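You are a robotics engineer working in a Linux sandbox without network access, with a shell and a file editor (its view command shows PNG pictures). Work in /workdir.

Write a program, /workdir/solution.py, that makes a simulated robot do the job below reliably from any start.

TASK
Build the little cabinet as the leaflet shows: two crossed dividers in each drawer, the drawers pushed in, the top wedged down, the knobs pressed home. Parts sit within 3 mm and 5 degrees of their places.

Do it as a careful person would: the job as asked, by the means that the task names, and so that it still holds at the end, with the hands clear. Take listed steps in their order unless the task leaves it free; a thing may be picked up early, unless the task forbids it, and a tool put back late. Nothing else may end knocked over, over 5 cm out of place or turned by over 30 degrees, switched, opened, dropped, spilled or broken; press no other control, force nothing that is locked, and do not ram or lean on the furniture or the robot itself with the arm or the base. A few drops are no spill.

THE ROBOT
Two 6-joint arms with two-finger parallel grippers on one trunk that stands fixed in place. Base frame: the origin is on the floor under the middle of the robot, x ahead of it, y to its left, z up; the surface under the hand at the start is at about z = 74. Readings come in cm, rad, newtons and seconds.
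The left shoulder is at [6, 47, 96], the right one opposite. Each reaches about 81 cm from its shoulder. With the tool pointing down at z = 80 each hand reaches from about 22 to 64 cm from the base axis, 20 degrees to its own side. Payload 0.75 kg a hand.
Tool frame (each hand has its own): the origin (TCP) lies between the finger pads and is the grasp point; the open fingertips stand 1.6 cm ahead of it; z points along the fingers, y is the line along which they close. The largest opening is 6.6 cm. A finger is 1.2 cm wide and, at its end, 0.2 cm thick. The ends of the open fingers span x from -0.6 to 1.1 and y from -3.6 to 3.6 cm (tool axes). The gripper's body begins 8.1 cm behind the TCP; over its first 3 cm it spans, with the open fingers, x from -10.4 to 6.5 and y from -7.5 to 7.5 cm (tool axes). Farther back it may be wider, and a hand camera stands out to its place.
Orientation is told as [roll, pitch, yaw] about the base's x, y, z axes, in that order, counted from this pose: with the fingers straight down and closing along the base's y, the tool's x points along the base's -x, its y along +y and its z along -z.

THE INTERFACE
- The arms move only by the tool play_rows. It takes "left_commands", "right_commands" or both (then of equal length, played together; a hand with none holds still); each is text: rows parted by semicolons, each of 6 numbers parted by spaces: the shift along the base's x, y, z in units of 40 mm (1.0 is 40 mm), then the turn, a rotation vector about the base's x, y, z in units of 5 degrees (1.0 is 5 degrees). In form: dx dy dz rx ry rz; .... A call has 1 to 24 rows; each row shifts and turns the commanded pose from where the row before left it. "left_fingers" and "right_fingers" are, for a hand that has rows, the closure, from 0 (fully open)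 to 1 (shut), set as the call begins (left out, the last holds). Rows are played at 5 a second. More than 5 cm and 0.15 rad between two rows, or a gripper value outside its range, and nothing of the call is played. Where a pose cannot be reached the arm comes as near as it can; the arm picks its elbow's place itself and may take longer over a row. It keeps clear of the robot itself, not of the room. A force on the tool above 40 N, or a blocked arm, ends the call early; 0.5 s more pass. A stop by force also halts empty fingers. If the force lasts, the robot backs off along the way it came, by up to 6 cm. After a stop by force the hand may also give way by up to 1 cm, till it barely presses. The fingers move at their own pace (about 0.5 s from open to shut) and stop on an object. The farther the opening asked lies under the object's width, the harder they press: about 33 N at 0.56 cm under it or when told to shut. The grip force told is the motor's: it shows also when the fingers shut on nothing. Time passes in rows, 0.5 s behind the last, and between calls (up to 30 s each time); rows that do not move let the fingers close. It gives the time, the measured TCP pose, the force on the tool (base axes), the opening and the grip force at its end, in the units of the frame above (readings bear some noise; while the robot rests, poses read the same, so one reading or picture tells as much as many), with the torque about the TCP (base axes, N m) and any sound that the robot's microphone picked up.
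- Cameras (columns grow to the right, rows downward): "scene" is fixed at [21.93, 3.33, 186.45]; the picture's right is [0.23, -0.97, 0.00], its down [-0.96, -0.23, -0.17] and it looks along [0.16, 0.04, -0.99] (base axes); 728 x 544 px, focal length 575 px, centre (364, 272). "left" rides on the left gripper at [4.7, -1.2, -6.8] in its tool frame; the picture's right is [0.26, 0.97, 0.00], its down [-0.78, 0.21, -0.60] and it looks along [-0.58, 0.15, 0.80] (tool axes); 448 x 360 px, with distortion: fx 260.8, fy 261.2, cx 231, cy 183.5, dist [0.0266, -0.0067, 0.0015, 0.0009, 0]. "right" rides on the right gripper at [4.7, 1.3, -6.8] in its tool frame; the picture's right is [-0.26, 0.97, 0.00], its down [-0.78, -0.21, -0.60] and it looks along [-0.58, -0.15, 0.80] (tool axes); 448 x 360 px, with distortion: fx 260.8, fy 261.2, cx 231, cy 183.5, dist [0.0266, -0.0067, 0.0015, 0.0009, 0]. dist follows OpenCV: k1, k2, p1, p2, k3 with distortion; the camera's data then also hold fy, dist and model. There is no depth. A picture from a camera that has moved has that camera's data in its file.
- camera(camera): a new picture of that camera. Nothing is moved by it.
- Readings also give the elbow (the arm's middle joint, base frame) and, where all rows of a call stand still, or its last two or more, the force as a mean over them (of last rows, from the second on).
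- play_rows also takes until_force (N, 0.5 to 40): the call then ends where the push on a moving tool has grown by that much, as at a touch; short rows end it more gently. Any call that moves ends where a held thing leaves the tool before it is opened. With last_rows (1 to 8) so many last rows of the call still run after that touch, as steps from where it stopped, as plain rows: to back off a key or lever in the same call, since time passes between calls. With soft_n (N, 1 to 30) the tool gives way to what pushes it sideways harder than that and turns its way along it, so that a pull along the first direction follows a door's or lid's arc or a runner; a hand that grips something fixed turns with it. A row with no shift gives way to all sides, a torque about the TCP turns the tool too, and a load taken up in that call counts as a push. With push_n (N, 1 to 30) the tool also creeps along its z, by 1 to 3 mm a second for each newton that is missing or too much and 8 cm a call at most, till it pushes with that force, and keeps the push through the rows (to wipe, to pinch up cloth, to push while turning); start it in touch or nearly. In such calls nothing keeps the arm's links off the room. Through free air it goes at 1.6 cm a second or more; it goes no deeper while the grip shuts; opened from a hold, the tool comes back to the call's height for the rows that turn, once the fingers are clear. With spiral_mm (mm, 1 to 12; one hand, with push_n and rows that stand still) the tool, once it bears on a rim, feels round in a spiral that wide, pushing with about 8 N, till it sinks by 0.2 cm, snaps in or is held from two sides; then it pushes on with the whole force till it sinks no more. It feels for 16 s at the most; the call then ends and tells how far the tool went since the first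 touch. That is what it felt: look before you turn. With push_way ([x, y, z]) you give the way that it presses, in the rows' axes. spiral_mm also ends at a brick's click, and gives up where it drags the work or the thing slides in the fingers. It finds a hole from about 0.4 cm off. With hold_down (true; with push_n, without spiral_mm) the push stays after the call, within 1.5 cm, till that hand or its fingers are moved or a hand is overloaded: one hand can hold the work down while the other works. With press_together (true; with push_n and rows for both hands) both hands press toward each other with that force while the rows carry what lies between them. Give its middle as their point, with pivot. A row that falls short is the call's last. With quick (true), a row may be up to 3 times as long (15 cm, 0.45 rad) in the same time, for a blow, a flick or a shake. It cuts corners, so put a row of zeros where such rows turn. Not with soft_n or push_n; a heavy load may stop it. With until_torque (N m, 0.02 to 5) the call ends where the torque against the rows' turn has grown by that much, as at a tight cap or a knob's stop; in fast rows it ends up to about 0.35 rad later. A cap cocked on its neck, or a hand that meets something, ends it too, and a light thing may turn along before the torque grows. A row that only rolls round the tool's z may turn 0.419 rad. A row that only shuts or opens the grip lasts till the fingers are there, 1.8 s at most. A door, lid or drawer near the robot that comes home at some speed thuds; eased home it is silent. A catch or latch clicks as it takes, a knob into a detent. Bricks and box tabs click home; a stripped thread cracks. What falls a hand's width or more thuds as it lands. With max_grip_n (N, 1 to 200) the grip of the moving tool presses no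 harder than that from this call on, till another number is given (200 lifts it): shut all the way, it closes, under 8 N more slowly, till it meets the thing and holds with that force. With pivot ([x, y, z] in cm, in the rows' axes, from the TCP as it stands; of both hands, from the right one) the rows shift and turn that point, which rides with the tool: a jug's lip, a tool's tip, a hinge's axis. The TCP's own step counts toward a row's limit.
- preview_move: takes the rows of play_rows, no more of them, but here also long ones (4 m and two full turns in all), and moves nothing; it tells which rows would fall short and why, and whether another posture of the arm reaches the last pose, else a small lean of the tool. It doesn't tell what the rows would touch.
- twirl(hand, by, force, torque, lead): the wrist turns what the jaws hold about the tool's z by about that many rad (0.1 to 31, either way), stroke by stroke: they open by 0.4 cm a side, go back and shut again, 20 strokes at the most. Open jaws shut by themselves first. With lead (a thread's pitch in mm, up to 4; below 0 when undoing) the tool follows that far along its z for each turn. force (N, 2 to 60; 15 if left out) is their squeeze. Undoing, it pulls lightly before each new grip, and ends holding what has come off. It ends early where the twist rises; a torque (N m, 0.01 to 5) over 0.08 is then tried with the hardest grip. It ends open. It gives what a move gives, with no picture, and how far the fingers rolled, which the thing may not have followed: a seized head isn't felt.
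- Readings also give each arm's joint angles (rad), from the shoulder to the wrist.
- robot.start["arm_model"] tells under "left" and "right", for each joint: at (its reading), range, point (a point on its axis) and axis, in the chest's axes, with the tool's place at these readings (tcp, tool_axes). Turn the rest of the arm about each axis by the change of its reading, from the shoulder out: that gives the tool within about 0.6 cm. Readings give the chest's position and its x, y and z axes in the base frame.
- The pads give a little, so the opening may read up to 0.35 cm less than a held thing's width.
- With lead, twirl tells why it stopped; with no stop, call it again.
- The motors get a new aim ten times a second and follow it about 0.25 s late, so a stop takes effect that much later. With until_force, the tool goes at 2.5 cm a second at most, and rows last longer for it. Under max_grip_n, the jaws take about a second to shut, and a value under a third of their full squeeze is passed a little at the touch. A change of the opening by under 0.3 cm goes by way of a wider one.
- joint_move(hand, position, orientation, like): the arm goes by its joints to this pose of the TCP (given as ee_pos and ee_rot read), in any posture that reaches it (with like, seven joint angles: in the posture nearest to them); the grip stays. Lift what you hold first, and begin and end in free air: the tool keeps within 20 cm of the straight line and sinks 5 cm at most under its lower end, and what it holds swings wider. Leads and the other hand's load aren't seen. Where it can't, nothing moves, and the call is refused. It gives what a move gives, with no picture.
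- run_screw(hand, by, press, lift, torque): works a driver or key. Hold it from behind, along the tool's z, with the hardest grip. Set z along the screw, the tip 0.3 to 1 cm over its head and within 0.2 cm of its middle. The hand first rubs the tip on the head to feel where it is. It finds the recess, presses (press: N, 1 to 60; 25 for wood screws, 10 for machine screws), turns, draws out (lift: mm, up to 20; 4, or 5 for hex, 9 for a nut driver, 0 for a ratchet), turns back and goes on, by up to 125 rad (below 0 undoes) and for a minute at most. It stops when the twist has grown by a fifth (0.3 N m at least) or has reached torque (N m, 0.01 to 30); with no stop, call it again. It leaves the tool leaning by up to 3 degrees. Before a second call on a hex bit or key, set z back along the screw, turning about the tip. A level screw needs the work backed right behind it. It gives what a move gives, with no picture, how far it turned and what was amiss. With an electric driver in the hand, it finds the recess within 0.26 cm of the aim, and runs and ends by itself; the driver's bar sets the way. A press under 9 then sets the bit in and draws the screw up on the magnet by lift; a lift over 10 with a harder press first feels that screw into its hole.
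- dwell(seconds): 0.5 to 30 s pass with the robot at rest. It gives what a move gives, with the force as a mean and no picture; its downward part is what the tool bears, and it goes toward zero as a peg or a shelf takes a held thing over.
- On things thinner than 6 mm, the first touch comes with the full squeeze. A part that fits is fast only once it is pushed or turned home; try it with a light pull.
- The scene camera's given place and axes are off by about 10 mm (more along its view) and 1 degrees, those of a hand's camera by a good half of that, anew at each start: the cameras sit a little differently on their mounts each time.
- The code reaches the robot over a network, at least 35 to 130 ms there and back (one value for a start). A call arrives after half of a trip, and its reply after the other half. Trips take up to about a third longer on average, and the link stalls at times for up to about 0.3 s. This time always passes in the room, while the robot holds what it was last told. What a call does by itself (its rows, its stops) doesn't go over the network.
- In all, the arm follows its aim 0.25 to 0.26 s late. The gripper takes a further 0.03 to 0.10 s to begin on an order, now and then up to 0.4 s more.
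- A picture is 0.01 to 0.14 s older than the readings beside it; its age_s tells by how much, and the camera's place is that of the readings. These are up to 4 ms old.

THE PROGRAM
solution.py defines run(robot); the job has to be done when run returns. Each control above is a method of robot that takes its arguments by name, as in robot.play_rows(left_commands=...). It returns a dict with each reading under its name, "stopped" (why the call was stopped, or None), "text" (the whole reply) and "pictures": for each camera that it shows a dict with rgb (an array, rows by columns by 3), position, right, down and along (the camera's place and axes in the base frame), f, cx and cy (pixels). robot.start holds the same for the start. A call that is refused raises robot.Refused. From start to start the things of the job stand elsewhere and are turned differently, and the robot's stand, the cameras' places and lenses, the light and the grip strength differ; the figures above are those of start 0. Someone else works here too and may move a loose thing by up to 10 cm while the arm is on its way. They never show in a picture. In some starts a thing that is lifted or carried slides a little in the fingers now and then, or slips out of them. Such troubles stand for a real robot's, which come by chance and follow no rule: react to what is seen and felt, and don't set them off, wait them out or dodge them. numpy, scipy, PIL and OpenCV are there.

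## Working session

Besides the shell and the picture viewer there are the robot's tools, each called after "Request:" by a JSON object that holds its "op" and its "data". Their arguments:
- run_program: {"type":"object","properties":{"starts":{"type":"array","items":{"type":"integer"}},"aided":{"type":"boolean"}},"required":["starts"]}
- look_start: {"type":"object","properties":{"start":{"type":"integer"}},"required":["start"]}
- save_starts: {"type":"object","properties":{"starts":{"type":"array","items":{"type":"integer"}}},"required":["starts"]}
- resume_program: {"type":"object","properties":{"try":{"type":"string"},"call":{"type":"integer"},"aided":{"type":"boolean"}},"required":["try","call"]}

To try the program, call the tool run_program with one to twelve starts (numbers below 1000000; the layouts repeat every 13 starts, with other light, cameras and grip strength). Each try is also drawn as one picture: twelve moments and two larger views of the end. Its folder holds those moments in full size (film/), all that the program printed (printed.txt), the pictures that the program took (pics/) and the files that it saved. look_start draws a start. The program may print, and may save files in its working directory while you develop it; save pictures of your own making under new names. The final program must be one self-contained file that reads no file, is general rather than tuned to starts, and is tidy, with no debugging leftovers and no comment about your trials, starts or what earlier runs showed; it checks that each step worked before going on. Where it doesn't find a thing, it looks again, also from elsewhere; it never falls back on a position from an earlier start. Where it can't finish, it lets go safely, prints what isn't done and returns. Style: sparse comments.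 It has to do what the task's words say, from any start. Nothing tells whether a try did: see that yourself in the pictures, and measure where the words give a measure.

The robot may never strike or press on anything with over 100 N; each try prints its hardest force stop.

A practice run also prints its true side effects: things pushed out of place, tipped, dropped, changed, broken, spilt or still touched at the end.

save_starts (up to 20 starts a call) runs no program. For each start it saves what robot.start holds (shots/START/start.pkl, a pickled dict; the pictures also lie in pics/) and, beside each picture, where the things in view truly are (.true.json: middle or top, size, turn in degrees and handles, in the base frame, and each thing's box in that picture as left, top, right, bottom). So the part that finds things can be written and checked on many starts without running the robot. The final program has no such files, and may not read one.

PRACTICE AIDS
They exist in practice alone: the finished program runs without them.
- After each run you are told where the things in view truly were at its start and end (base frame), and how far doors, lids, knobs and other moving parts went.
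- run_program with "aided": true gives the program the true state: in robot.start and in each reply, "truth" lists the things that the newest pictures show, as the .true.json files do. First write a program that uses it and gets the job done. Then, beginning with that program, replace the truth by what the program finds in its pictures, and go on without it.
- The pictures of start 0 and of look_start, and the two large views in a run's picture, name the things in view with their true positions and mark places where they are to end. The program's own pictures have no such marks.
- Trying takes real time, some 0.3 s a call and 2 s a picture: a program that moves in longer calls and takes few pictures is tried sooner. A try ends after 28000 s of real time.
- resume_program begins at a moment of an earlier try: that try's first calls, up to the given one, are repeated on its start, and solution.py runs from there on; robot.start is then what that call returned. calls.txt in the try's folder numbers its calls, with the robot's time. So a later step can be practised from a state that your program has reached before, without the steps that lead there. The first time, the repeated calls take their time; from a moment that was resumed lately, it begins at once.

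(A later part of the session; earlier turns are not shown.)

View /workdir/runs/044_start40/film.png

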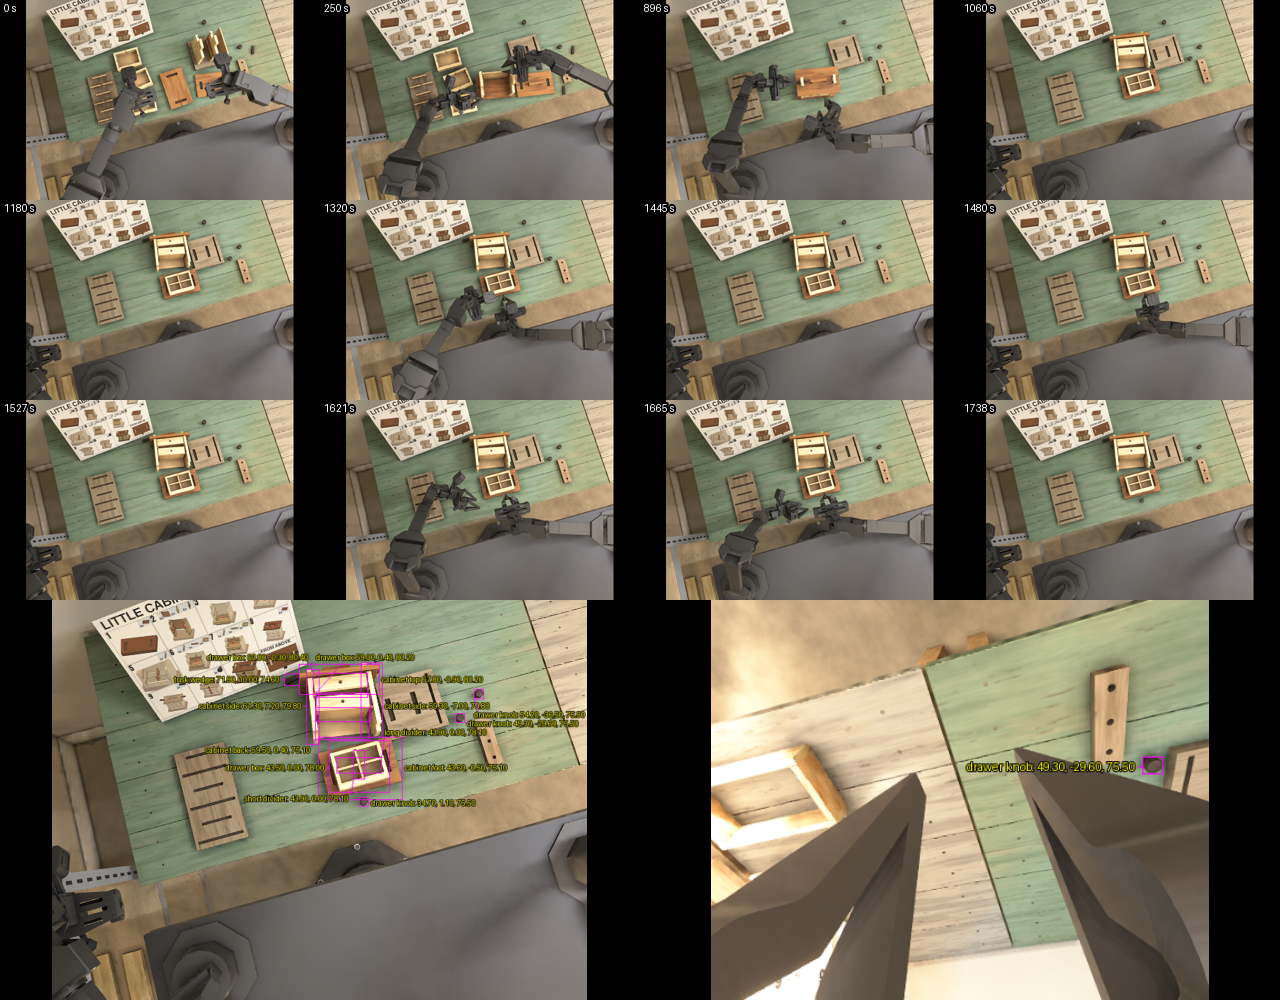

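```bash
cd /workdir && cat src/k_hands.py
```

```text
def slippage(now, before):
    """How far a thing has slid or turned in the fingers between two of its poses in the hand."""
    off = now @ inv(before)
    return max(norm(apply(off, FINGER_TIP) - FINGER_TIP), 4 * norm(rotvec(off[:3, :3])))


class Hands(Planner):
    """Takes parts, feels them into their seats and lets them go."""

    def seated(self, thing, seat, short=0.0):
        """Takes the thing to be in its seat, about so far from home."""
        thing.put(seat.short_by(np.clip(short, 0, 0.8 * seat.depth)), seat.parent)
        thing.seat = seat
        self.belief.reset(thing, spread_about(pose(seat.lead), 0.05 + 0.12 * np.abs(seat.own_way), seat.wobble))

    def unsure(self, thing, shift, turn):
        """Allows that the thing has moved, in the ways that are open to it."""
        if self.holder(thing):
            tip = inv(thing.local) @ pose(FINGER_TIP - EZ)
            covariance = spread_about(tip, (shift, 0.1 * shift, shift), (0.2 * turn, turn, 0.2 * turn))
        elif thing.parent is None:
            covariance = lying(thing.T, shift, turn, *(shift, turn) * (thing.shape in BOARDS))
            for side in self.all_of(*SIDES.values()):
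                if side.parent is thing and self.the(TOP).parent is not thing:
                    self.belief.loosen(side, spread(0.1 * min(shift, 0.3), min(2 * turn, 0.04) * vec(1, 0.2, 0.1)))
        elif thing.seat:
            self.seated(thing, thing.seat, thing.seat.shortfall(thing))
            covariance = spread(min(shift, 0.25 * thing.seat.depth) * thing.seat.own_way, 0)
        else:
            covariance = spread(min(0.5 * shift, 0.3), min(0.5 * turn, 0.06))
        self.belief.loosen(thing, covariance)

    def confirm(self, things, *arms):
        """Looks, and widens the search till those of the things that should be in view are found, with what bears them."""
        bases = {thing.root: middle_of(thing.root) for thing in things if thing.root in self.things}
        drawers = [drawer for drawer in self.all_of(DRAWER) if drawer.parent in bases]
        matches, views = self.look(*arms), self.views
        for stage, widening in enumerate(((0.3, 0.05), (0.5, 0.1), (1.2, 0.25), None)):
            lost = ([thing for thing in bases if matches.get(thing, 1) < 0.52]
                    or [thing for thing in things if matches.get(thing, 1) < 0.5])
            crept = [drawer for drawer in drawers if matches.get(drawer, 1) < 0.5 and stage < 2]
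            if not lost and not crept:
                break
            if widening is None:
                raise Trouble(f"the {lost[0].name} is not where it was")
            if stage == 1 and any(thing.parent is None and thing.shape not in RESTS for thing in lost):
                self.check_scene()
            for thing in lost + crept:
                self.unsure(thing, *widening)
            for arm in arms:
                self.belief.loosen(arm, ARM_DRIFT * 100 * bool(lost))
            matches, self.views = self.learn(views), views
        for thing, place in bases.items():
            if norm(middle_of(thing) - place) > 1.5:
                raise Trouble(f"the {thing.name} has been moved")

    def inspect(self, thing):
        """Looks at a mounted thing with either free hand; a small part that is not there is taken for lost."""
        point, small, missed = middle_of(thing), thing.shape in RESTS, False
        for arm in sorted(self.arms, key=lambda arm: norm(point - SHOULDER[arm.side])):
            if not arm.held and self.observe(arm, [thing], point):
                self.confirm([thing.root], arm)
                self.unsure(thing, 0.4, 0.04)
                if self.learn(self.views).get(thing, 0) > 0.55 or (small and self.darkness(thing, self.views[0]) > 0.5):
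                    return
                missed = True
        if missed:
            if small and thing not in self.fast:
                self.things.remove(thing)
            raise Trouble(f"the {thing.name} is not in its place")

    def holds(self, arm):
        return -0.45 < arm.gap - arm.plan.grip.width < 0.3

    def check_hold(self, arm):
        if not self.holds(arm):
            raise Trouble(f"the {arm.held.name} is not held")

    def find_in_hand(self, arm):
        """Looks at the held thing, which may have slid in the fingers; tells how far it is from the planned grip."""
        self.check_hold(arm)
        thing, start, planned = arm.held, arm.held.local, inv(arm.plan.grip.T)
        self.views = [self.view(arm)]

        def tried(local, shift, turn, odds):
            thing.local = local
            prior = spread_about(inv(local) @ pose(FINGER_TIP), (shift, 0.04, shift), (0.015, turn, 0.015))
            fit = Fit(self.views, [thing], self.things, [thing], prior, 4).search(1, 500)
            return fit.score * odds, fit.overall(), thing.local, prior
        results, down = [tried(start, 0.1, 0.012, 1.0), tried(start, 0.25, 0.06, 0.78)], arm.tool.T[2, :3] * (-1, 0, -1)
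        if results[0][1] < 0.75:
            results += [tried(moved(planned, drop * down, turn * EY, FINGER_TIP), 0.25, 0.06, 0.65)
                        for drop in (0, 0.6, 1.2, 1.8) for turn in (0, -0.17, 0.17, -0.5, 0.5)]
        _, match, local, prior = max(results, key=lambda result: result[0])
        thing.local = local if match > 0.5 else start
        if match <= 0.5:
            raise Trouble(f"the {thing.name} is not to be seen in the hand")
        self.belief.loosen(thing, prior / 4)
        self.learn(self.views)
        return slippage(thing.local, planned)

    def lies_well(self, arm):
        """Whether the held thing is seen in the hand, about as planned."""
        try:
            return self.find_in_hand(arm) < 1.2
        except Trouble:
            self.check_hold(arm)
            return False

    def grasp(self, thing, plan):
        arm, grip = plan.arm, plan.grip

        def target():
            return thing.T @ plan.like @ grip.T
        self.travel(arm, arm.solve(backed(target(), STAND_OFF)), grip.opening, not self.holder(thing))
        for _ in range(3):
            self.unsure(thing, 0.06, 0.01)
            self.confirm([thing], arm)
            if norm(backed(target(), STAND_OFF)[:3, 3] - arm.tool.place) < 0.8:
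                break
            self.slide(arm, backed(target(), STAND_OFF))
        self.follow(arm, self.line(arm, backed(target(), STAND_OFF), backed(target(), 1), 1.0)
                    + self.line(arm, backed(target(), 1), target(), 0.5))
        self.settle(arm, target(), 0.13)
        self.rest(arm, 0, 3)
        arm.plan = plan
        if not self.holds(arm):
            self.let_go(arm)
            raise Trouble(f"the fingers missed the {thing.name}")
        slip = inv(arm.tool.T) @ target() @ pose(FINGER_TIP)
        thing.put(arm.tool.T @ pose(slip[:3, 3] * (1, 0, 1), rot(EY * rotvec(slip[:3, :3])[1]))
                  @ inv(grip.T @ pose(FINGER_TIP)), arm.tool)
        self.belief.reset(thing, spread_about(grip.T @ pose(FINGER_TIP), (0.1, 0.05, 0.1), (0.015, 0.02, 0.015)))
        arm.held = thing

    def pick(self, thing, plan):
        """Takes the thing and lifts it clear; if it slides in the fingers, sets it down and takes it anew."""
        arm, parent = plan.arm, thing.parent
        fallen = parent is None and thing.shape in BOARDS
        if fallen:
            self.lost[thing] = middle_of(thing)
        for tries_left in (3, 2, 1, 0):
            self.grasp(thing, plan)
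            start, arm.load = thing.T, KINDS[thing.shape].mass
            if fallen:
                del self.lost[thing]
            elif parent is None:
                thing.home = Seat(start)
            elif thing.home is None:
                thing.home = Seat(inv(parent.T) @ start, parent, RACK_DEPTH, [thing.shape.low * EZ])
            self.slide(arm, moved(arm.tool.T, LIFT * EZ), 0.6)
            if self.find_in_hand(arm) < 0.6 or fallen or not tries_left:
                return
            self.slide(arm, moved(self.carrying(arm, start), 0.1 * EZ), 0.4)
            self.release(arm, parent, start)
            plan.like = np.eye(4)
            self.belief.reset(thing, spread((0.2, 0.2, 0.05), (0.02, 0.02, 0.05)))

    def let_go(self, arm):
        arm.held, arm.load = None, 0.0
        self.rest(arm, arm.plan.grip.parting, 1)
        self.slide(arm, backed(arm.tool.T, 4), 0.8)

    def release(self, arm, parent, T):
        arm.load = 0.0
        self.rest(arm, rows=1)
        arm.held.put(T, parent)
        self.let_go(arm)

    def carrying(self, arm, T):
        """The tool's pose that brings the held thing to a pose."""
        return T @ inv(arm.held.local)

    def lag(self, arm, seat):
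        """How far the held thing's hindmost leading point is short of its seat, and how far the thing is beside its way."""
        off = apply(inv(seat.T) @ arm.held.T, seat.leads) - seat.leads
        along = off @ seat.own_way
        return -along.min(), off.mean(0) - along.mean() * seat.own_way

    def approach(self, arm, seat):
        """Carries the held thing to just before its seat and lines it up by sight; tells which hands see it."""
        self.travel(arm, arm.solve(self.carrying(arm, seat.short_by(seat.depth + HOVER, 5 * seat.entry))))
        self.unsure(seat.root, 0.05, 0.005)
        self.find_in_hand(arm)
        self.slide(arm, self.carrying(arm, seat.short_by(seat.depth + 1, 4 * seat.entry)), 0.6)
        self.confirm([arm.held, seat.root], arm)
        point = apply(seat.short_by(seat.depth), seat.lead)
        own = unit(point - arm.camera.place)
        if not self.observe(self.other(arm), [arm.held, seat.parent], point, liking=lambda along: -2 * abs(along @ own)):
            return [arm]
        self.confirm([arm.held, seat.root], self.other(arm))
        return self.arms

    def review(self, arm, seat, eyes):
        """Looks after a touch, which may have turned the held thing in the fingers or shifted the work."""
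        self.check_hold(arm)
        before = arm.held.local
        self.unsure(arm.held, 0.06, 0.05)
        self.unsure(seat.root, 0.08, 0.007)
        self.confirm([arm.held, seat.root], *eyes)
        if slippage(arm.held.local, before) > 1.2:
            arm.held.local = before
            raise Trouble(f"the {arm.held.name} has slid in the fingers")

    def dip(self, arm, seat, beside, deep):
        """Moves the held thing from just before its seat to so deep into it, allowing for how it drifted aside before."""
        drift = np.mean(seat.drifts[-3:] or [0], 0)
        aim = beside - drift ** 3 / (drift ** 2 + 0.1 ** 2)
        before, within = (self.carrying(arm, seat.short_by(seat.depth + ahead, aim)) for ahead in (0.4, -deep))
        self.slide(arm, before, 0.5)
        self.settle(arm, before, 0.09, apply(arm.held.local, seat.lead), 2)
        self.follow(arm, self.line(arm, before, within, 0.35))
        seat.drifts.append((self.lag(arm, seat)[1] - aim).clip(-0.4, 0.4))

    def peck(self, arm, seat, enters, play=0.07, tries=8):
        """Tries the held thing at its seat, each time where a hit is likeliest, till it enters."""
        errors = self.rng.standard_t(3, (300, 3)) * 0.04 * (1 - np.abs(seat.own_way))
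        odds, offset = np.ones(len(errors)), np.zeros(3)
        kinship = np.exp(-np.sum((errors[:, None] - errors) ** 2, 2) / (2 * play ** 2))
        for _ in range(tries):
            if enters(seat.entry + offset):
                return
            odds *= 1 - 0.6 * np.all(np.abs(self.lag(arm, seat)[1] - seat.entry - errors) < play, 1)
            offset = errors[np.argmax(kinship @ odds)]
            self.slide(arm, moved(arm.tool.T, -0.6 * seat.way), 0.5)
        raise Trouble(f"the {arm.held.name} does not enter")

    def drive(self, arm, seat, eyes, short=0.0, force=3.0):
        """Pushes the entered thing on along its way in stages, and rocks it where it sticks."""
        left, beside = self.lag(arm, seat)
        track, drift, stage, stalls = beside.clip(-0.1, 0.1) * (seat.entry == 0) + 0.5 * seat.entry, np.zeros(3), 0.9, 0

        def aim(distance):
            return self.carrying(arm, seat.short_by(max(distance, short - 0.15), track - drift))
        while left > short + (0.25 if stalls > 2 else 0.12):
            if stalls > 4 or left > seat.depth - 0.15:
                raise Trouble(f"the {arm.held.name} sticks")
            if stalls:
                point = apply(arm.held.T, seat.lead)
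                self.follow(arm, [arm.joints(moved(aim(left - 0.15 * k), self.rng.normal(0, 0.08, 3),
                                                   self.rng.normal(0, 0.01, 3), point)) for k in range(6)],
                            force=seat.way * force * stalls / 2)
            else:
                self.slide(arm, aim(left - stage), 0.5)
            wanted = min(left - short, 0.75 if stalls else stage)
            self.check_hold(arm)
            if stage < 1 or -arm.force @ seat.way > 7 or left - self.lag(arm, seat)[0] < wanted - 0.3:
                self.review(arm, seat, eyes)
            before, (left, beside) = left, self.lag(arm, seat)
            drift = (drift + (beside - track - (beside - track).clip(-0.1, 0.1)) * (seat.entry == 0)).clip(-0.3, 0.3)
            stalls = 0 if before - left > max(0.6 * wanted, 0.2) else stalls + 1
            stage = 0.9 if stalls else 1.8

    def work_in(self, arm, seat, eyes, short):
        def enters(beside):
            self.dip(arm, seat, beside, 0.65)
            self.review(arm, seat, eyes)
            left, beside = self.lag(arm, seat)
            return left < seat.depth - 0.33 and norm(beside - seat.entry) < 0.35
        self.peck(arm, seat, enters)
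        self.drive(arm, seat, eyes, short)

    def face(self, thing, way, plan, make_room=True):
        """Brings the shut fingers to just before the thing."""
        self.travel(plan.arm, plan.arm.solve(thing.T @ pose(-1.5 * way) @ plan.grip.T), 0, make_room)
        self.confirm([thing.root], plan.arm)

    def touch(self, thing, way, plan):
        """Lays the shut fingers against the thing."""
        near = thing.T @ pose(-0.5 * way) @ plan.grip.T
        self.slide(plan.arm, near, 0.5)
        self.settle(plan.arm, near, 0.12)
        self.slide(plan.arm, thing.T @ pose(0.1 * way) @ plan.grip.T, 0.3)

    def withdraw(self, arm, way):
        """Stops pressing and backs off."""
        self.follow(arm, [arm.q] * 3 + self.line(arm, arm.tool.T, moved(arm.tool.T, -3 * way), 0.8))

    def push(self, thing, seat, point, force=3.0):
        """Pushes a loose thing home with the shut fingers."""
        plan = self.plan_push(thing, seat, [point], self.arms, force * seat.way)
        if plan is None:
            raise Trouble(f"no hand reaches the {thing.name} to push it")
        arm = plan.arm
        self.face(thing, seat.own_way, plan)
        self.touch(thing, seat.own_way, plan)
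        try:
            home = seat.short_by(-0.2) @ plan.grip.T
            self.slide(arm, home, 0.4, force=seat.way * force / 2)
            self.follow(arm, [arm.joints(home)] * 4, force=seat.way * force)
            self.seated(thing, seat, (point - apply(inv(seat.T) @ arm.tool.T @ inv(plan.grip.T), point)) @ seat.own_way)
            self.unsure(seat.root, 0.15, 0.01)
        finally:
            self.withdraw(arm, seat.way)
        self.confirm([thing], arm)

    def insert(self, arm, seat, short=0.0):
        """Brings the held thing into a seat and lets it go."""
        thing, thing.seat = arm.held, seat
        eyes = self.approach(arm, seat)
        try:
            self.work_in(arm, seat, eyes, short)
        except Trouble:
            if self.holds(arm):
                self.slide(arm, moved(arm.tool.T, (self.lag(arm, seat)[0] - seat.depth - 1) * seat.way), 0.5)
            raise
        left = self.lag(arm, seat)[0] if seat.way[2] > -0.5 else 0.0
        self.release(arm, seat.parent, thing.T)
        self.seated(thing, seat, left)
        self.unsure(seat.root, 0.03, 0.005)
        self.confirm([thing], arm)

    def lay_down(self, arm, T):
        """Sets the held thing on the table."""
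        thing, seat = arm.held, Seat(T)
        self.travel(arm, arm.solve(self.carrying(arm, seat.short_by(HOVER))))
        self.lies_well(arm)
        self.slide(arm, self.carrying(arm, seat.short_by(0.4)), 0.5)
        self.settle(arm, self.carrying(arm, seat.short_by(0.4)), 0.2)
        self.slide(arm, self.carrying(arm, seat.short_by(-0.2)), 0.25)
        T = moved(T, (thing.place - seat.place) * (1, 1, 0))
        self.release(arm, None, laid_flat(WEDGE, T) if thing.shape is WEDGE else T)
        self.belief.reset(thing, lying(thing.T, 0.3, 0.05, 0.02, 0.002))
        self.confirm([thing], arm)

    def put_back(self, arm):
        home = arm.plan.interim or arm.held.home
        if home and home.parent:
            self.insert(arm, home)
        elif home:
            self.lay_down(arm, home.T)

    def put_aside(self, arm):
        for T, _ in self.free_places(arm.held, arm.held.place[:2], ()):
            qs = [arm.solve(self.carrying(arm, moved(T, height * EZ))) for height in (0, HOVER)]
            if all(q is not None for q in qs) and self.room(arm, qs, None) < math.inf:
                return self.lay_down(arm, T)

    def move(self, thing, seat, plan):
        """Brings a thing to a place where it is to wait."""
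        plan.interim = seat
        self.pick(thing, plan)
        self.put_back(plan.arm)

    def hand_over(self, thing, T, giving, taking):
        self.pick(thing, giving)
        self.travel(giving.arm, giving.arm.solve(self.carrying(giving.arm, T)))
        self.find_in_hand(giving.arm)
        self.grasp(thing, taking)
        taking.arm.load, thing.home = KINDS[thing.shape].mass, None
        self.let_go(giving.arm)
        self.find_in_hand(taking.arm)

    def holder(self, thing):
        return next((arm for arm in self.arms if arm.held is thing), None)

    def relocate(self, thing, near, onward=lambda: 0.0, avoid=()):
        """Moves a thing to a better place on the table; tells whether there was one."""
        move = self.plan_move(thing, near, onward, avoid)
        if move:
            self.move(thing, *move)
        return bool(move)

    def shove(self, thing):
        """Pushes a thing that no grip takes some way along the table; it must then be found anew."""
        sweep = self.plan_shove(thing)
        if sweep:
            arm, start, end = sweep
            self.travel(arm, arm.solve(moved(start, LIFT * EZ)), 0)
            self.slide(arm, start, 0.6)
            self.settle(arm, start, 0.13)
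            thing.local = moved(thing.T, 0.6 * between(start, end)[0])
            self.mislay(thing)
            self.slide(arm, end, 0.5)
            self.slide(arm, moved(arm.tool.T, LIFT * EZ - 0.1 * between(start, end)[0]), 0.6)

    def make_handy(self, thing, placings):
        """Moves a thing that no grip brings to its seat to where one may; tells whether it could."""
        if thing.shape not in DIVIDERS:
            return thing.parent is None and (self.relocate(thing, HANDY, lambda: self.cost_of(thing, placings))
                                             or thing.shape in RESTS and self.relocate(thing, HANDY, lambda: 5 * toppled(thing)))
        if thing.parent and tilt_of(thing.T) < 0.3:
            return False
        stopover = self.plan_stopover(thing)
        if stopover:
            self.move(thing, *stopover[1:])
            return True
        return self.relocate(thing, thing.place[:2], lambda: (self.plan_stopover(thing) or [math.inf])[0])

    def fetch(self, thing, seat):
        """Takes a part in a grip that suits its seat, by way of other places or of the other hand if it must."""
        for _ in range(4):
            placings = self.placings(thing, seat)
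            plan = self.plan(thing, placings)
            if (plan is None or plan.cost > AWKWARD) and thing.shape is BACK:
                handover = self.plan_handover(thing, placings)
                if handover and (plan is None or handover[2].cost < plan.cost - 0.5):
                    return self.hand_over(thing, *handover)
            if plan:
                return self.pick(thing, plan)
            if not self.make_handy(thing, placings):
                break
        if thing.parent is None and thing.shape in (*RESTS, *DIVIDERS):
            self.shove(thing)
        raise Trouble(f"no grip brings the {thing.name} to its place")

    def mount(self, thing, seat):
        """Takes a part to its seat, from wherever it has got to."""
        if seat.has(thing):
            return self.inspect(thing)
        if not self.holder(thing):
            self.fetch(thing, seat)
        arm = self.holder(thing)
        self.insert(arm, seat, arm.plan.short)

    def mislay(self, thing):
        """Notes that the thing lies in an unknown way, somewhere below where it was."""
        if thing.shape in RESTS:
            self.things.remove(thing)
        else:
            self.lost[thing] = vec(*middle_of(thing)[:2], TABLE + 1.5)
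            thing.put(laid_flat(thing.shape, thing.T))
            self.belief.reset(thing, spread(0.1, 0.01))

    def recover(self, afresh):
        """Gets a clear view after a trouble; to begin afresh, the hands put back what they hold."""
        for arm in self.arms:
            if arm.held and not self.holds(arm):
                self.mislay(arm.held)
                arm.held, arm.load = None, 0.0
            if arm.held and (afresh or arm.plan.interim or not self.lies_well(arm)):
                self.put_back(arm)
        for arm in self.arms:
            if arm.adrift or not arm.held:
                self.park(arm)
        self.anchor()
        for thing, point in list(self.lost.items()):
            seat = self.find_fallen(thing, point)
            if seat:
                self.seated(thing, seat)
            del self.lost[thing]
            for arm in self.arms:
                self.park(arm)
        if not self.check_scene():
            for arm in self.arms:
                self.park(arm)
            self.check_scene()
        self.things = [thing for thing in self.things if thing.parent or thing.shape not in RESTS]
        self.note_small_parts(self.views[0])

    def attempt(self, step, *arguments):
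        """Does a step; after a trouble it looks again and tries anew."""
        for count in range(8):
            try:
                if count:
                    self.recover(count % 2 == 0)
                else:
                    self.check_scene()
                return step(*arguments)
            except Trouble as trouble:
                last = trouble
        raise last
```

```bash
cd /workdir && sed -n 345,395p runs/044_start40/log.txt | cut -c1-260; sed -n 635,655p runs/044_start40/calls.txt | cut -c1-200; cat x_dev.py
```

```text
  898 c592  ===== wedge-1
  898 c593   look 169S 0.1s 
  905 c596   look 170R 0.1s 
  905 c596   look 171R 0.0s 
  910 c598   look 172R 0.0s 
  910 c598   look 173R 0.0s 
  915 c600   look 174R 0.1s block 0.46(0.2)
  915 c600   look 175R 0.1s block 0.46(0.0)
  919 c602   look 176R 0.0s block 0.44(0.0)
  919 c602   look 177R 0.1s block 0.44(0.0)
  919 c602  GRASP wedge right cost 2.16 lean 0 short 0.0 tip [-1.5   0.    0.25] z [ 0.  0. -1.] x [ 1. -0.  0.]
  930 c605   look 178R 0.1s 
  936 c610    closed gap 1.08 grip 32.9 off mm [-0.12 -0.    0.13]
  938 c612   look 179R 0.1s 
  938 c612     in hand mm [-0.39 -0.18 -0.9 ] deg [0.32 0.39 0.  ] gap 1.08 wedge 
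  948 c615   look 180R 0.2s knob 0.10(0.1)
  948 c615     in hand mm [-0.41 -0.22 -0.79] deg [0.65 0.49 0.06] gap 1.08 wedge 
  950 c617   look 181R 0.1s right_si 0.44(0.1) knob 0.00(0.0)
  958 c620   look 182L 0.1s left_sid 0.41(0.1)
  962 c624     lag 2.25/2.6 beside [0.  0.3 1.3] deg [ 0.2  0.4 -0.1] F [-5.3 -6.8  0.3] 
  962 c626   look 183LR 0.8s drawer 0.90(2.8) drawer 0.78(2.8) drawer 0.73(2.8) top 0.69(2.8) foot 0.63(2.8) left_sid 0.50(2.8) right_si 0.38(2.8) knob 0.20(0.0)
  962 c626     lag 2.58/2.6 beside [ 0.  -0.1  1.2] deg [0.1 0.8 0. ] F [-5.3 -6.8  0.3] 
  966 c629     lag 2.03/2.6 beside [0.  0.1 2.5] deg [ 0.1 -0.1 -0.1] F [-3.2 -4.7 -1.1] 
  966 c631   look 184LR 0.6s drawer 0.93(2.6) drawer 0.90(2.6) drawer 0.87(2.6) top 0.76(2.5) foot 0.81(2.6) left_sid 0.35(2.6) right_si 0.79(2.6) wedge 0.81(0.6)
  966 c631     lag 1.80/2.6 beside [0.  0.3 2.8] deg [-0.1 -1.  -0.1] F [-3.2 -4.7 -1.1] 
  968 c634   look 185LR 0.4s left_sid 0.44(0.1)
  968 c634     lag 1.09/2.6 beside [0.  0.3 2.1] deg [-0.2 -1.2 -0. ] F [-3.7 -4.5 -0.2] 
  969 c637   look 186LR 0.5s drawer 0.88(2.9) drawer 0.79(2.9) drawer 0.62(2.9) top 0.68(3.0) foot 0.62(3.0) left_sid 0.46(3.0) right_si 0.45(3.0)
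  969 c637     lag 0.68/2.6 beside [0.  0.1 2.2] deg [-0.  -0.4 -0.1] F [-6.6 -8.9  0.2] 
  972 c640   look 187LR 0.6s drawer 0.90(1.1) drawer 0.81(1.1) drawer 0.55(1.1) top 0.68(1.2) foot 0.62(1.2) left_sid 0.59(1.1) right_si 0.44(1.1)
  972 c640     lag 0.57/2.6 beside [ 0.  -0.1  2.3] deg [ 0.3 -0.1  0.4] F [-4.2 -6.4  0. ] 
  974 c643   look 188LR 0.5s drawer 0.29(0.0) top 0.39(0.0) foot 0.42(0.0) left_sid 0.32(0.0) right_si 0.26(0.0)
  974 c643   look 189LR 0.9s drawer 0.87(2.4) drawer 0.79(2.4) drawer 0.82(2.6) top 0.58(2.5) foot 0.60(2.5) right_si 0.44(2.5) wedge 0.68(2.7)
  974 c643     lag 0.30/2.6 beside [ 0.  -0.4  2.1] deg [ 0.2 -1.4 -0.8] F [ 5.2  2.8 -2.8] 
  978 c646   look 190LR 0.5s drawer 0.48(0.0) top 0.34(0.0) foot 0.40(0.0) right_si 0.23(0.0)
  978 c646   look 191LR 0.9s top 0.39(0.1) right_si 0.43(0.1) wedge 0.66(0.8)
  978 c647   look 192S 0.5s drawer 0.64(4.6) drawer 0.66(4.6) top 0.81(4.7) foot 0.74(4.7) left_sid 0.62(4.5) right_si 0.27(4.6) wedge 0.72(4.2)
  978 c647   look 193LR 1.0s top 0.41(0.0) right_si 0.42(0.0) wedge 0.70(0.7)
  978 c647   look 194LR 1.0s top 0.44(0.0) right_si 0.40(0.0)
  978 c647     lag 0.15/2.6 beside [0.  1.  4.9] deg [-0.3 -0.4  0.8] F [ -6.2 -11.4   1.3] 
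  984 c648  RECOVER False the foot is not where it was [6.62, 1.08]
  984 c649   look 195R 0.3s top 0.27(0.0) foot 0.22(0.0) panel_ra 0.49(0.0) right_si 0.12(0.0)
  984 c649     in hand mm [-0.11 -0.33 -1.05] deg [1.38 4.42 0.4 ] gap 1.08 wedge 
  992 c652   look 196S 0.6s drawer 0.80(33.4) drawer 0.55(33.3) top 0.76(33.4) foot 0.64(33.4) left_sid 0.59(33.4) right_si 0.68(33.3) wedge 0.72(33.2)
   !! 653 stopped in row 7 (right hand): the held thing left the tool; the commanded pose is now the measured one ['heard: thud']
  996 c653  RECOVER True a move failed: stopped in row 7 (right hand): the held thing left the tool; the commanded pose is now the measured one [6.62, 0.01]
 1005 c658   look 197S 0.1s drawer 0.48(0.0) drawer 0.46(0.0) top 0.30(0.0) foot 0.35(0.0) left_sid 0.45(0.0) right_si 0.28(0.0) wedge 0.24(0.0)
 1005 c659   look 198S 0.1s drawer 0.44(0.0) drawer 0.47(0.0) top 0.30(0.0) foot 0.34(0.0) left_sid 0.42(0.0) right_si 0.27(0.0) wedge 0.25(0.0)
 1011 c661   look 199L 0.0s 
 1011 c661   look 200L 0.0s wedge 0.83(0.6)
 1011 c661  HANDY wedge [72.07  9.57 74.64] [-0. -0.  1.]
635 969.4 s play_rows
636 969.4 s camera
637 969.5 s camera
638 971.8 s play_rows
639 971.8 s camera
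640 971.9 s camera
641 974.3 s play_rows
642 974.4 s camera
643 974.4 s camera
644 977.6 s play_rows
645 977.7 s camera
646 977.8 s camera
647 979.2 s camera
648 983.7 s play_rows
649 983.8 s camera
650 990.1 s play_rows
651 992.0 s play_rows
652 992.1 s camera
653 996.2 s play_rows
654 1001.6 s play_rows
655 1003.2 s play_rows
import pickle, os, sys, time, traceback, io, json
np.set_printoptions(precision=2, suppress=True, linewidth=200)
_G = globals()
def _names():
    N = {}
    for k, v in list(_G.items()):
        if isinstance(v, Shape) or (isinstance(v, type) and v.__module__ == Shape.__module__): N.setdefault(id(v), k)
    for k in ('SIDES', 'FINGERS'):
        for s in (1, -1): N[id(_G[k][s])] = f'{k}[{s}]'
    return N
def save_state(obj, f, robot=None):
    N = _names()
    class P(pickle.Pickler):
        def persistent_id(self, o):
            if o is robot and o is not None: return 'ROBOT'
            return N.get(id(o))
    with open(f, 'wb') as h: P(h, 4).dump(obj)
def load_state(f, robot=None):
    class U(pickle.Unpickler):
        def persistent_load(self, k): return robot if k == 'ROBOT' else eval(k, _G)
    j = U(open(f, 'rb')).load()
    for a in j.arms: a.__dict__.setdefault('trail', []); a.__dict__.setdefault('adrift', False); a.__dict__.setdefault('angles', None); a.__dict__.setdefault('force', np.zeros(3))
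    F = j.all_of(FOOT)
    for t in j.things + j.spots + j.fixtures:
        t.__dict__.setdefault('home', None)
        if 'seat' not in t.__dict__:
            t.seat = None
            if t.parent in F and t.shape is DRAWER: t.seat = drawer_seat(F[0], int(round(t.local[2, 3] / 4.6)))
            elif t.parent in F and t.shape is WEDGE: t.seat = wedge_seat(F[0], int(np.sign(t.local[1, 3])))
            elif t.parent and t.root in F: t.seat = Seat(t.local, t.parent)
    for t in j.things:
        if t.seat: t.seat.__dict__.setdefault('wobble', 0.06 if t.seat.tight else 0.012); t.seat.__dict__.setdefault('drifts', [])
    j.__dict__.setdefault('snaps', 0); j.__dict__.setdefault('lost', {}); j.__dict__.setdefault('fast', set())
    return j
def _vget(self):
    d = dict(self.__dict__); d.pop('image'); d['_maps'] = {}; return d
def _vset(self, d):
    self.__dict__.update(d)
    self.image = cv2.GaussianBlur(self.rgb.astype(np.float32), (0, 0), 0.7)
    self.image *= 110 / max(50.0, float(np.percentile(self.image, 65)))
View.__getstate__, View.__setstate__ = _vget, _vset
def overlay(v, things, sc=1.4, step=4):
    im = cv2.resize(np.ascontiguousarray(v.rgb[:, :, ::-1]), None, fx=sc, fy=sc, interpolation=cv2.INTER_CUBIC)
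    o = Outline(v, things, things, (), step)
    for p in (o.pixels + 0.5) * sc - 0.5: cv2.circle(im, (int(p[0] * 16), int(p[1] * 16)), 9, (255, 0, 0), -1, cv2.LINE_AA, 4)
    return im[::-1, ::-1].copy() if v.size[0] < 500 else im
def log(*a):
    with open('log.txt', 'a') as f: print(*a, file=f)
def start_number():
    try: return int(os.getcwd().split('start')[-1].split('/')[0].split('_')[0])
    except Exception: return None
_why = ['']
def _tinit(self, text): _why[0] = text; Exception.__init__(self, text)
Trouble.__init__ = _tinit
_Fall = Fall
class Fall(_Fall):
    def __init__(self, views, shape, point, things, rng):
        super().__init__(views, shape, point, things, rng); global LASTFALL; LASTFALL = (point, views); self.all = []
    def polished(self, T, level=False):
        r = super().polished(T, level); self.all.append(r); global DBG; DBG = sorted(self.all, key=lambda r: -r[0]); return r
class Dev(Job):
    n = 0; looked = 0; calls = 0; t = 0.0; last = {}
    def take(self, reply):
        self.calls += 1; self.t = reply['time']; self.last = {k: v for k, v in reply.items() if k not in ('pictures', 'arm_model')}
        txt = reply.get('text', '')
        if reply.get('stopped') or any(w in txt.lower() for w in ('sound', 'click', 'thud', 'heard')):
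            log('   !!', self.calls - 1, reply.get('stopped'), [l[:120] for l in txt.splitlines() if not l.startswith(('left', 'right', 'chest', 'time', 'stop'))])
        return super().take(reply)
    def view(self, arm=None):
        self.calls += 1
        robot = self.robot; dev = self
        class Spy:
            def camera(s, camera):
                r = robot.camera(camera=camera); dev.truth = r.get('truth') or []; return r
        self.robot = Spy()
        try: return super().view(arm)
        finally: self.robot = robot
    truth = []
    def true_of(self, x):
        key = x.name.split()[-1]; key = {'drawer': 'drawer box'}.get(key, key)
        c = [t for t in self.truth if t['name'].endswith(key) and norm(vec(*t['centre']) - middle_of(x)) < 3 and (x.shape not in (LONG_DIVIDER, SHORT_DIVIDER) or t['name'] == x.name)]
        return min(c, key=lambda t: norm(vec(*t['centre']) - middle_of(x))) if c else None
    def versus(self, x, ref):
        t, r = self.true_of(x), ref and self.true_of(ref)
        if not t: return ''
        off = vec(*t['centre']) - middle_of(x) - ((vec(*r['centre']) - middle_of(ref)) * (1, 1, 0) if r else 0)
        z = apply(x.T, x.shape.corners)[:, 2]
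        return 'TRUE-bel mm %s%s z %s/%s tilt %s' % (np.round(10 * off @ x.T[:3, :3]).astype(int), '' if r else '*', t['foot_top_z'], np.round([z.min(), z.max()], 1), t.get('tilt'))
    def say(self, *a): log('%5.0f c%-4d' % (self.t, self.calls - 1), *a)
    def learn(self, views, near=False):
        self.n += 1; t = time.process_time(); self.looked = self.calls
        keep = getattr(self, 'views', None); self.views = views
        save_state(self, f'k{self.n:03d}.pkl', self.robot)
        before = {x: x.T for x in self.things}
        m = super().learn(views, near)
        for k, v in enumerate(views):
            im = overlay(v, self.things); cv2.putText(im, f'{self.n} t={self.t:.0f}', (5, 18), 0, 0.5, (0, 255, 255), 1)
            cv2.imwrite(f'o{self.n:03d}{"abc"[k]}.jpg', im)
        who = ''.join('L' if v.frame is self.left.camera else 'R' if v.frame is self.right.camera else 'S' for v in views)
        self.say(f' look {self.n}{who} {time.process_time() - t:.1f}s', ' '.join('%s %.2f(%.1f)' % (x.name.replace(' ', '_')[:8], s, 10 * np.linalg.norm(
            apply(x.T, x.shape.corners) - apply(before[x], x.shape.corners), axis=1).max()) for x, s in m.items() if s < 0.5 or np.abs(x.T - before[x]).max() > 0.035))
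        return m
    def force(self, arm): return np.array(self.last[arm.side + '_ft_force'])
    def lag(self, arm, seat):
        s, b = super().lag(arm, seat)
        if getattr(self, 'lastlag', None) != (self.calls, self.n): self.say('   lag %.2f/%.1f' % (s, seat.depth), 'beside', np.round(10 * b, 1), 'deg', np.round(rotvec((inv(seat.T) @ arm.held.T)[:3, :3]) / DEG, 1), 'F', self.force(arm), self.versus(arm.held, seat.parent) if self.looked == self.calls else '')
        self.lastlag = (self.calls, self.n)
        return s, b
    def grasp(self, thing, plan):
        T = thing.T @ plan.like @ plan.grip.T
        self.say('GRASP', thing.name, plan.arm.side, 'cost %.2f lean %.0f short %.1f' % (plan.cost, math.acos(min(1, -T[2, 2])) / DEG, plan.short), 'tip', apply(plan.grip.T, FINGER_TIP), 'z', plan.grip.T[:3, 2], 'x', plan.grip.T[:3, 0])
        super().grasp(thing, plan)
        D = thing.local @ plan.grip.T @ pose(FINGER_TIP)
        self.say('  closed gap', plan.arm.gap, 'grip', self.last[plan.arm.side + '_gripper_force'], 'off mm', 10 * (D[:3, 3] - FINGER_TIP))
    def face(self, thing, way, plan, *a):
        T = thing.T @ plan.grip.T
        self.say('FACE', thing.name, plan.arm.side, 'cost %.2f' % plan.cost, 'tip', apply(plan.grip.T, FINGER_TIP), 'z', plan.grip.T[:3, 2], 'x', plan.grip.T[:3, 0], 'strength %.0f' % plan.arm.strength(plan.arm.joints(T), thing.T[:3, :3] @ way))
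        super().face(thing, way, plan, *a)
    def lean(self, arm, seat, beside):
        p = super().lean(arm, seat, beside)
        if beside[1] > 0.8: self.front = p
        self.say('   lean', np.round(10 * beside, 1), 'sunk %.2f' % ((p - self.front) @ seat.way), 'F', self.force(arm)); self.lag(arm, seat)
        return p
    bearing = None
    def bear(self, arm, thing, way, *a):
        self.bearing = apply(arm.tool.T, FINGER_TIP); self.say('BEAR', arm.side, 'strength %.1f' % arm.strength(arm.q, way))
        try: return super().bear(arm, thing, way, *a)
        finally: self.bearing = None
    def play(self, aims, gap=None):
        super().play(aims, gap); arm = next(iter(aims))
        if self.bearing is not None:
            self.say('   bear F', self.force(arm), 'moved', apply(arm.tool.T, FINGER_TIP) - self.bearing, 'other', self.force(self.other(arm)))
            if self.truth and self.spy:
                self.view(arm); self.say('      ', [(t['name'][-4:], t['centre']) for t in self.truth if t['name'] in ('drawer knob', 'cabinet foot', 'tusk wedge') and norm(vec(*t['centre'][:2]) - self.the(FOOT).place[:2]) < 12])
    spy = False
    def find_in_hand(self, arm):
        r = super().find_in_hand(arm)
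        D = arm.held.local @ arm.plan.grip.T @ pose(FINGER_TIP)
        self.say('   in hand%s mm' % (' SLID' if r > 0.35 else ''), 10 * (D[:3, 3] - FINGER_TIP), 'deg', rotvec(D[:3, :3]) / DEG, 'gap', arm.gap, arm.held.name, self.versus(arm.held, None))
        return r
    def choose_site(self):
        t = time.process_time(); T = super().choose_site(); self.say('SITE', T[:2, 3], round(yaw_of(T) / DEG), '%.0fs' % (time.process_time() - t)); return T
    def release(self, arm, *a):
        if not self.holds(arm): self.say('SLIPPED OUT', arm.held.name, arm.gap)
        super().release(arm, *a)
    drops = (); dropping = False
    def run_along(self, arm, path, gap=None):
        if not (self.dropping and arm.held and arm.held.name.split()[-1] in self.drops): return super().run_along(arm, path, gap)
        self.dropping = False; rng = np.random.default_rng(self.calls + 7 * (start_number() or 0))
        qs = [a + (b - a) * share for a, b in zip(path, path[1:]) for share in eased(2 + int(1.3 * rows_between(a, b)))]
        k = int(rng.uniform(0, self.late) * len(qs)); self.say('FORCED DROP', arm.held.name, k, len(qs))
        if k: self.follow(arm, qs[:k])
        self.follow(arm, (qs[k:] + qs[-1:] * 3)[:3], arm.gap + 1.0); self.rest(arm, 0, 2)
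        raise Trouble('forced drop')
    late = 0.6
    def find_fallen(self, thing, point):
        t = time.process_time()
        try: r = super().find_fallen(thing, point)
        finally: self.dbg = (thing, *LASTFALL); save_state(self, f'f{self.n:03d}.pkl', self.robot); self.dbg = None
        self.say('FOUND FALLEN', 'in seat' if r else '', thing.name, middle_of(thing), 'up', thing.T[2, :3], 'from', point, '%.0fs' % (time.process_time() - t), self.versus(thing, None))
        return r
    def make_handy(self, thing, placings):
        t = time.process_time(); self.say('HANDY', thing.name, middle_of(thing), thing.T[2, :3]); r = super().make_handy(thing, placings); self.say('HANDY done', r); return r
    def shove(self, thing):
        self.say('SHOVE', thing.name, middle_of(thing)); super().shove(thing)
    def recover(self, afresh):
        self.say('RECOVER', afresh, self.why, [a.gap for a in self.arms]); print('(%s)' % self.why, end=' ')
        self.nrec += 1
        if self.nrec > self.maxrec: raise RuntimeError('too many')
        super().recover(afresh)
    nrec = 0; maxrec = 12
    @property
    def why(self): return _why[0]
    def step(self, name, f, *a):
        t = self.t; self.say('=====', name); self.nrec = max(0, self.nrec - 2); self.dropping = True
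        try:
            r = f(*a) if name == 'begin' else self.attempt(f, *a); print(name, '%.0f' % (self.t - t), end='; '); self.checkpoint(name); return True
        except Trouble as e:
            print(name, 'TROUBLE', e, end='; '); self.say('TROUBLE', e, [a.gap for a in self.arms]); return False
        except Exception:
            print(name, 'CRASH', traceback.format_exc()[-400:] if self.nrec <= self.maxrec else ''); log(traceback.format_exc()); return False
    def checkpoint(self, name):
        save_state(self, f'cp_{self.calls - 1:04d}_{name.replace(" ", "_")}.pkl', self.robot)
    def snap(self, arm, tag):
        v = self.view(arm); self.views = [v]; save_state(self, f's_{tag}.pkl', self.robot)
        cv2.imwrite(f's_{tag}.jpg', overlay(v, self.things))
NAMES_SHORT = 'foot sideL sideR back div0l div0s div1l div1s div2l div2s drawer0 drawer1 drawer2 top wedge1 wedge-1 knob0 knob1 knob2 check'.split()
def dev_steps(j):
    if not hasattr(j, 'S'): j.S = [(f.__name__, a) for _, f, *a in j.steps()]
    return [(n, lambda f=f, a=a: getattr(j, f)(*a)) for n, (f, a) in zip(NAMES_SHORT, j.S)]
```

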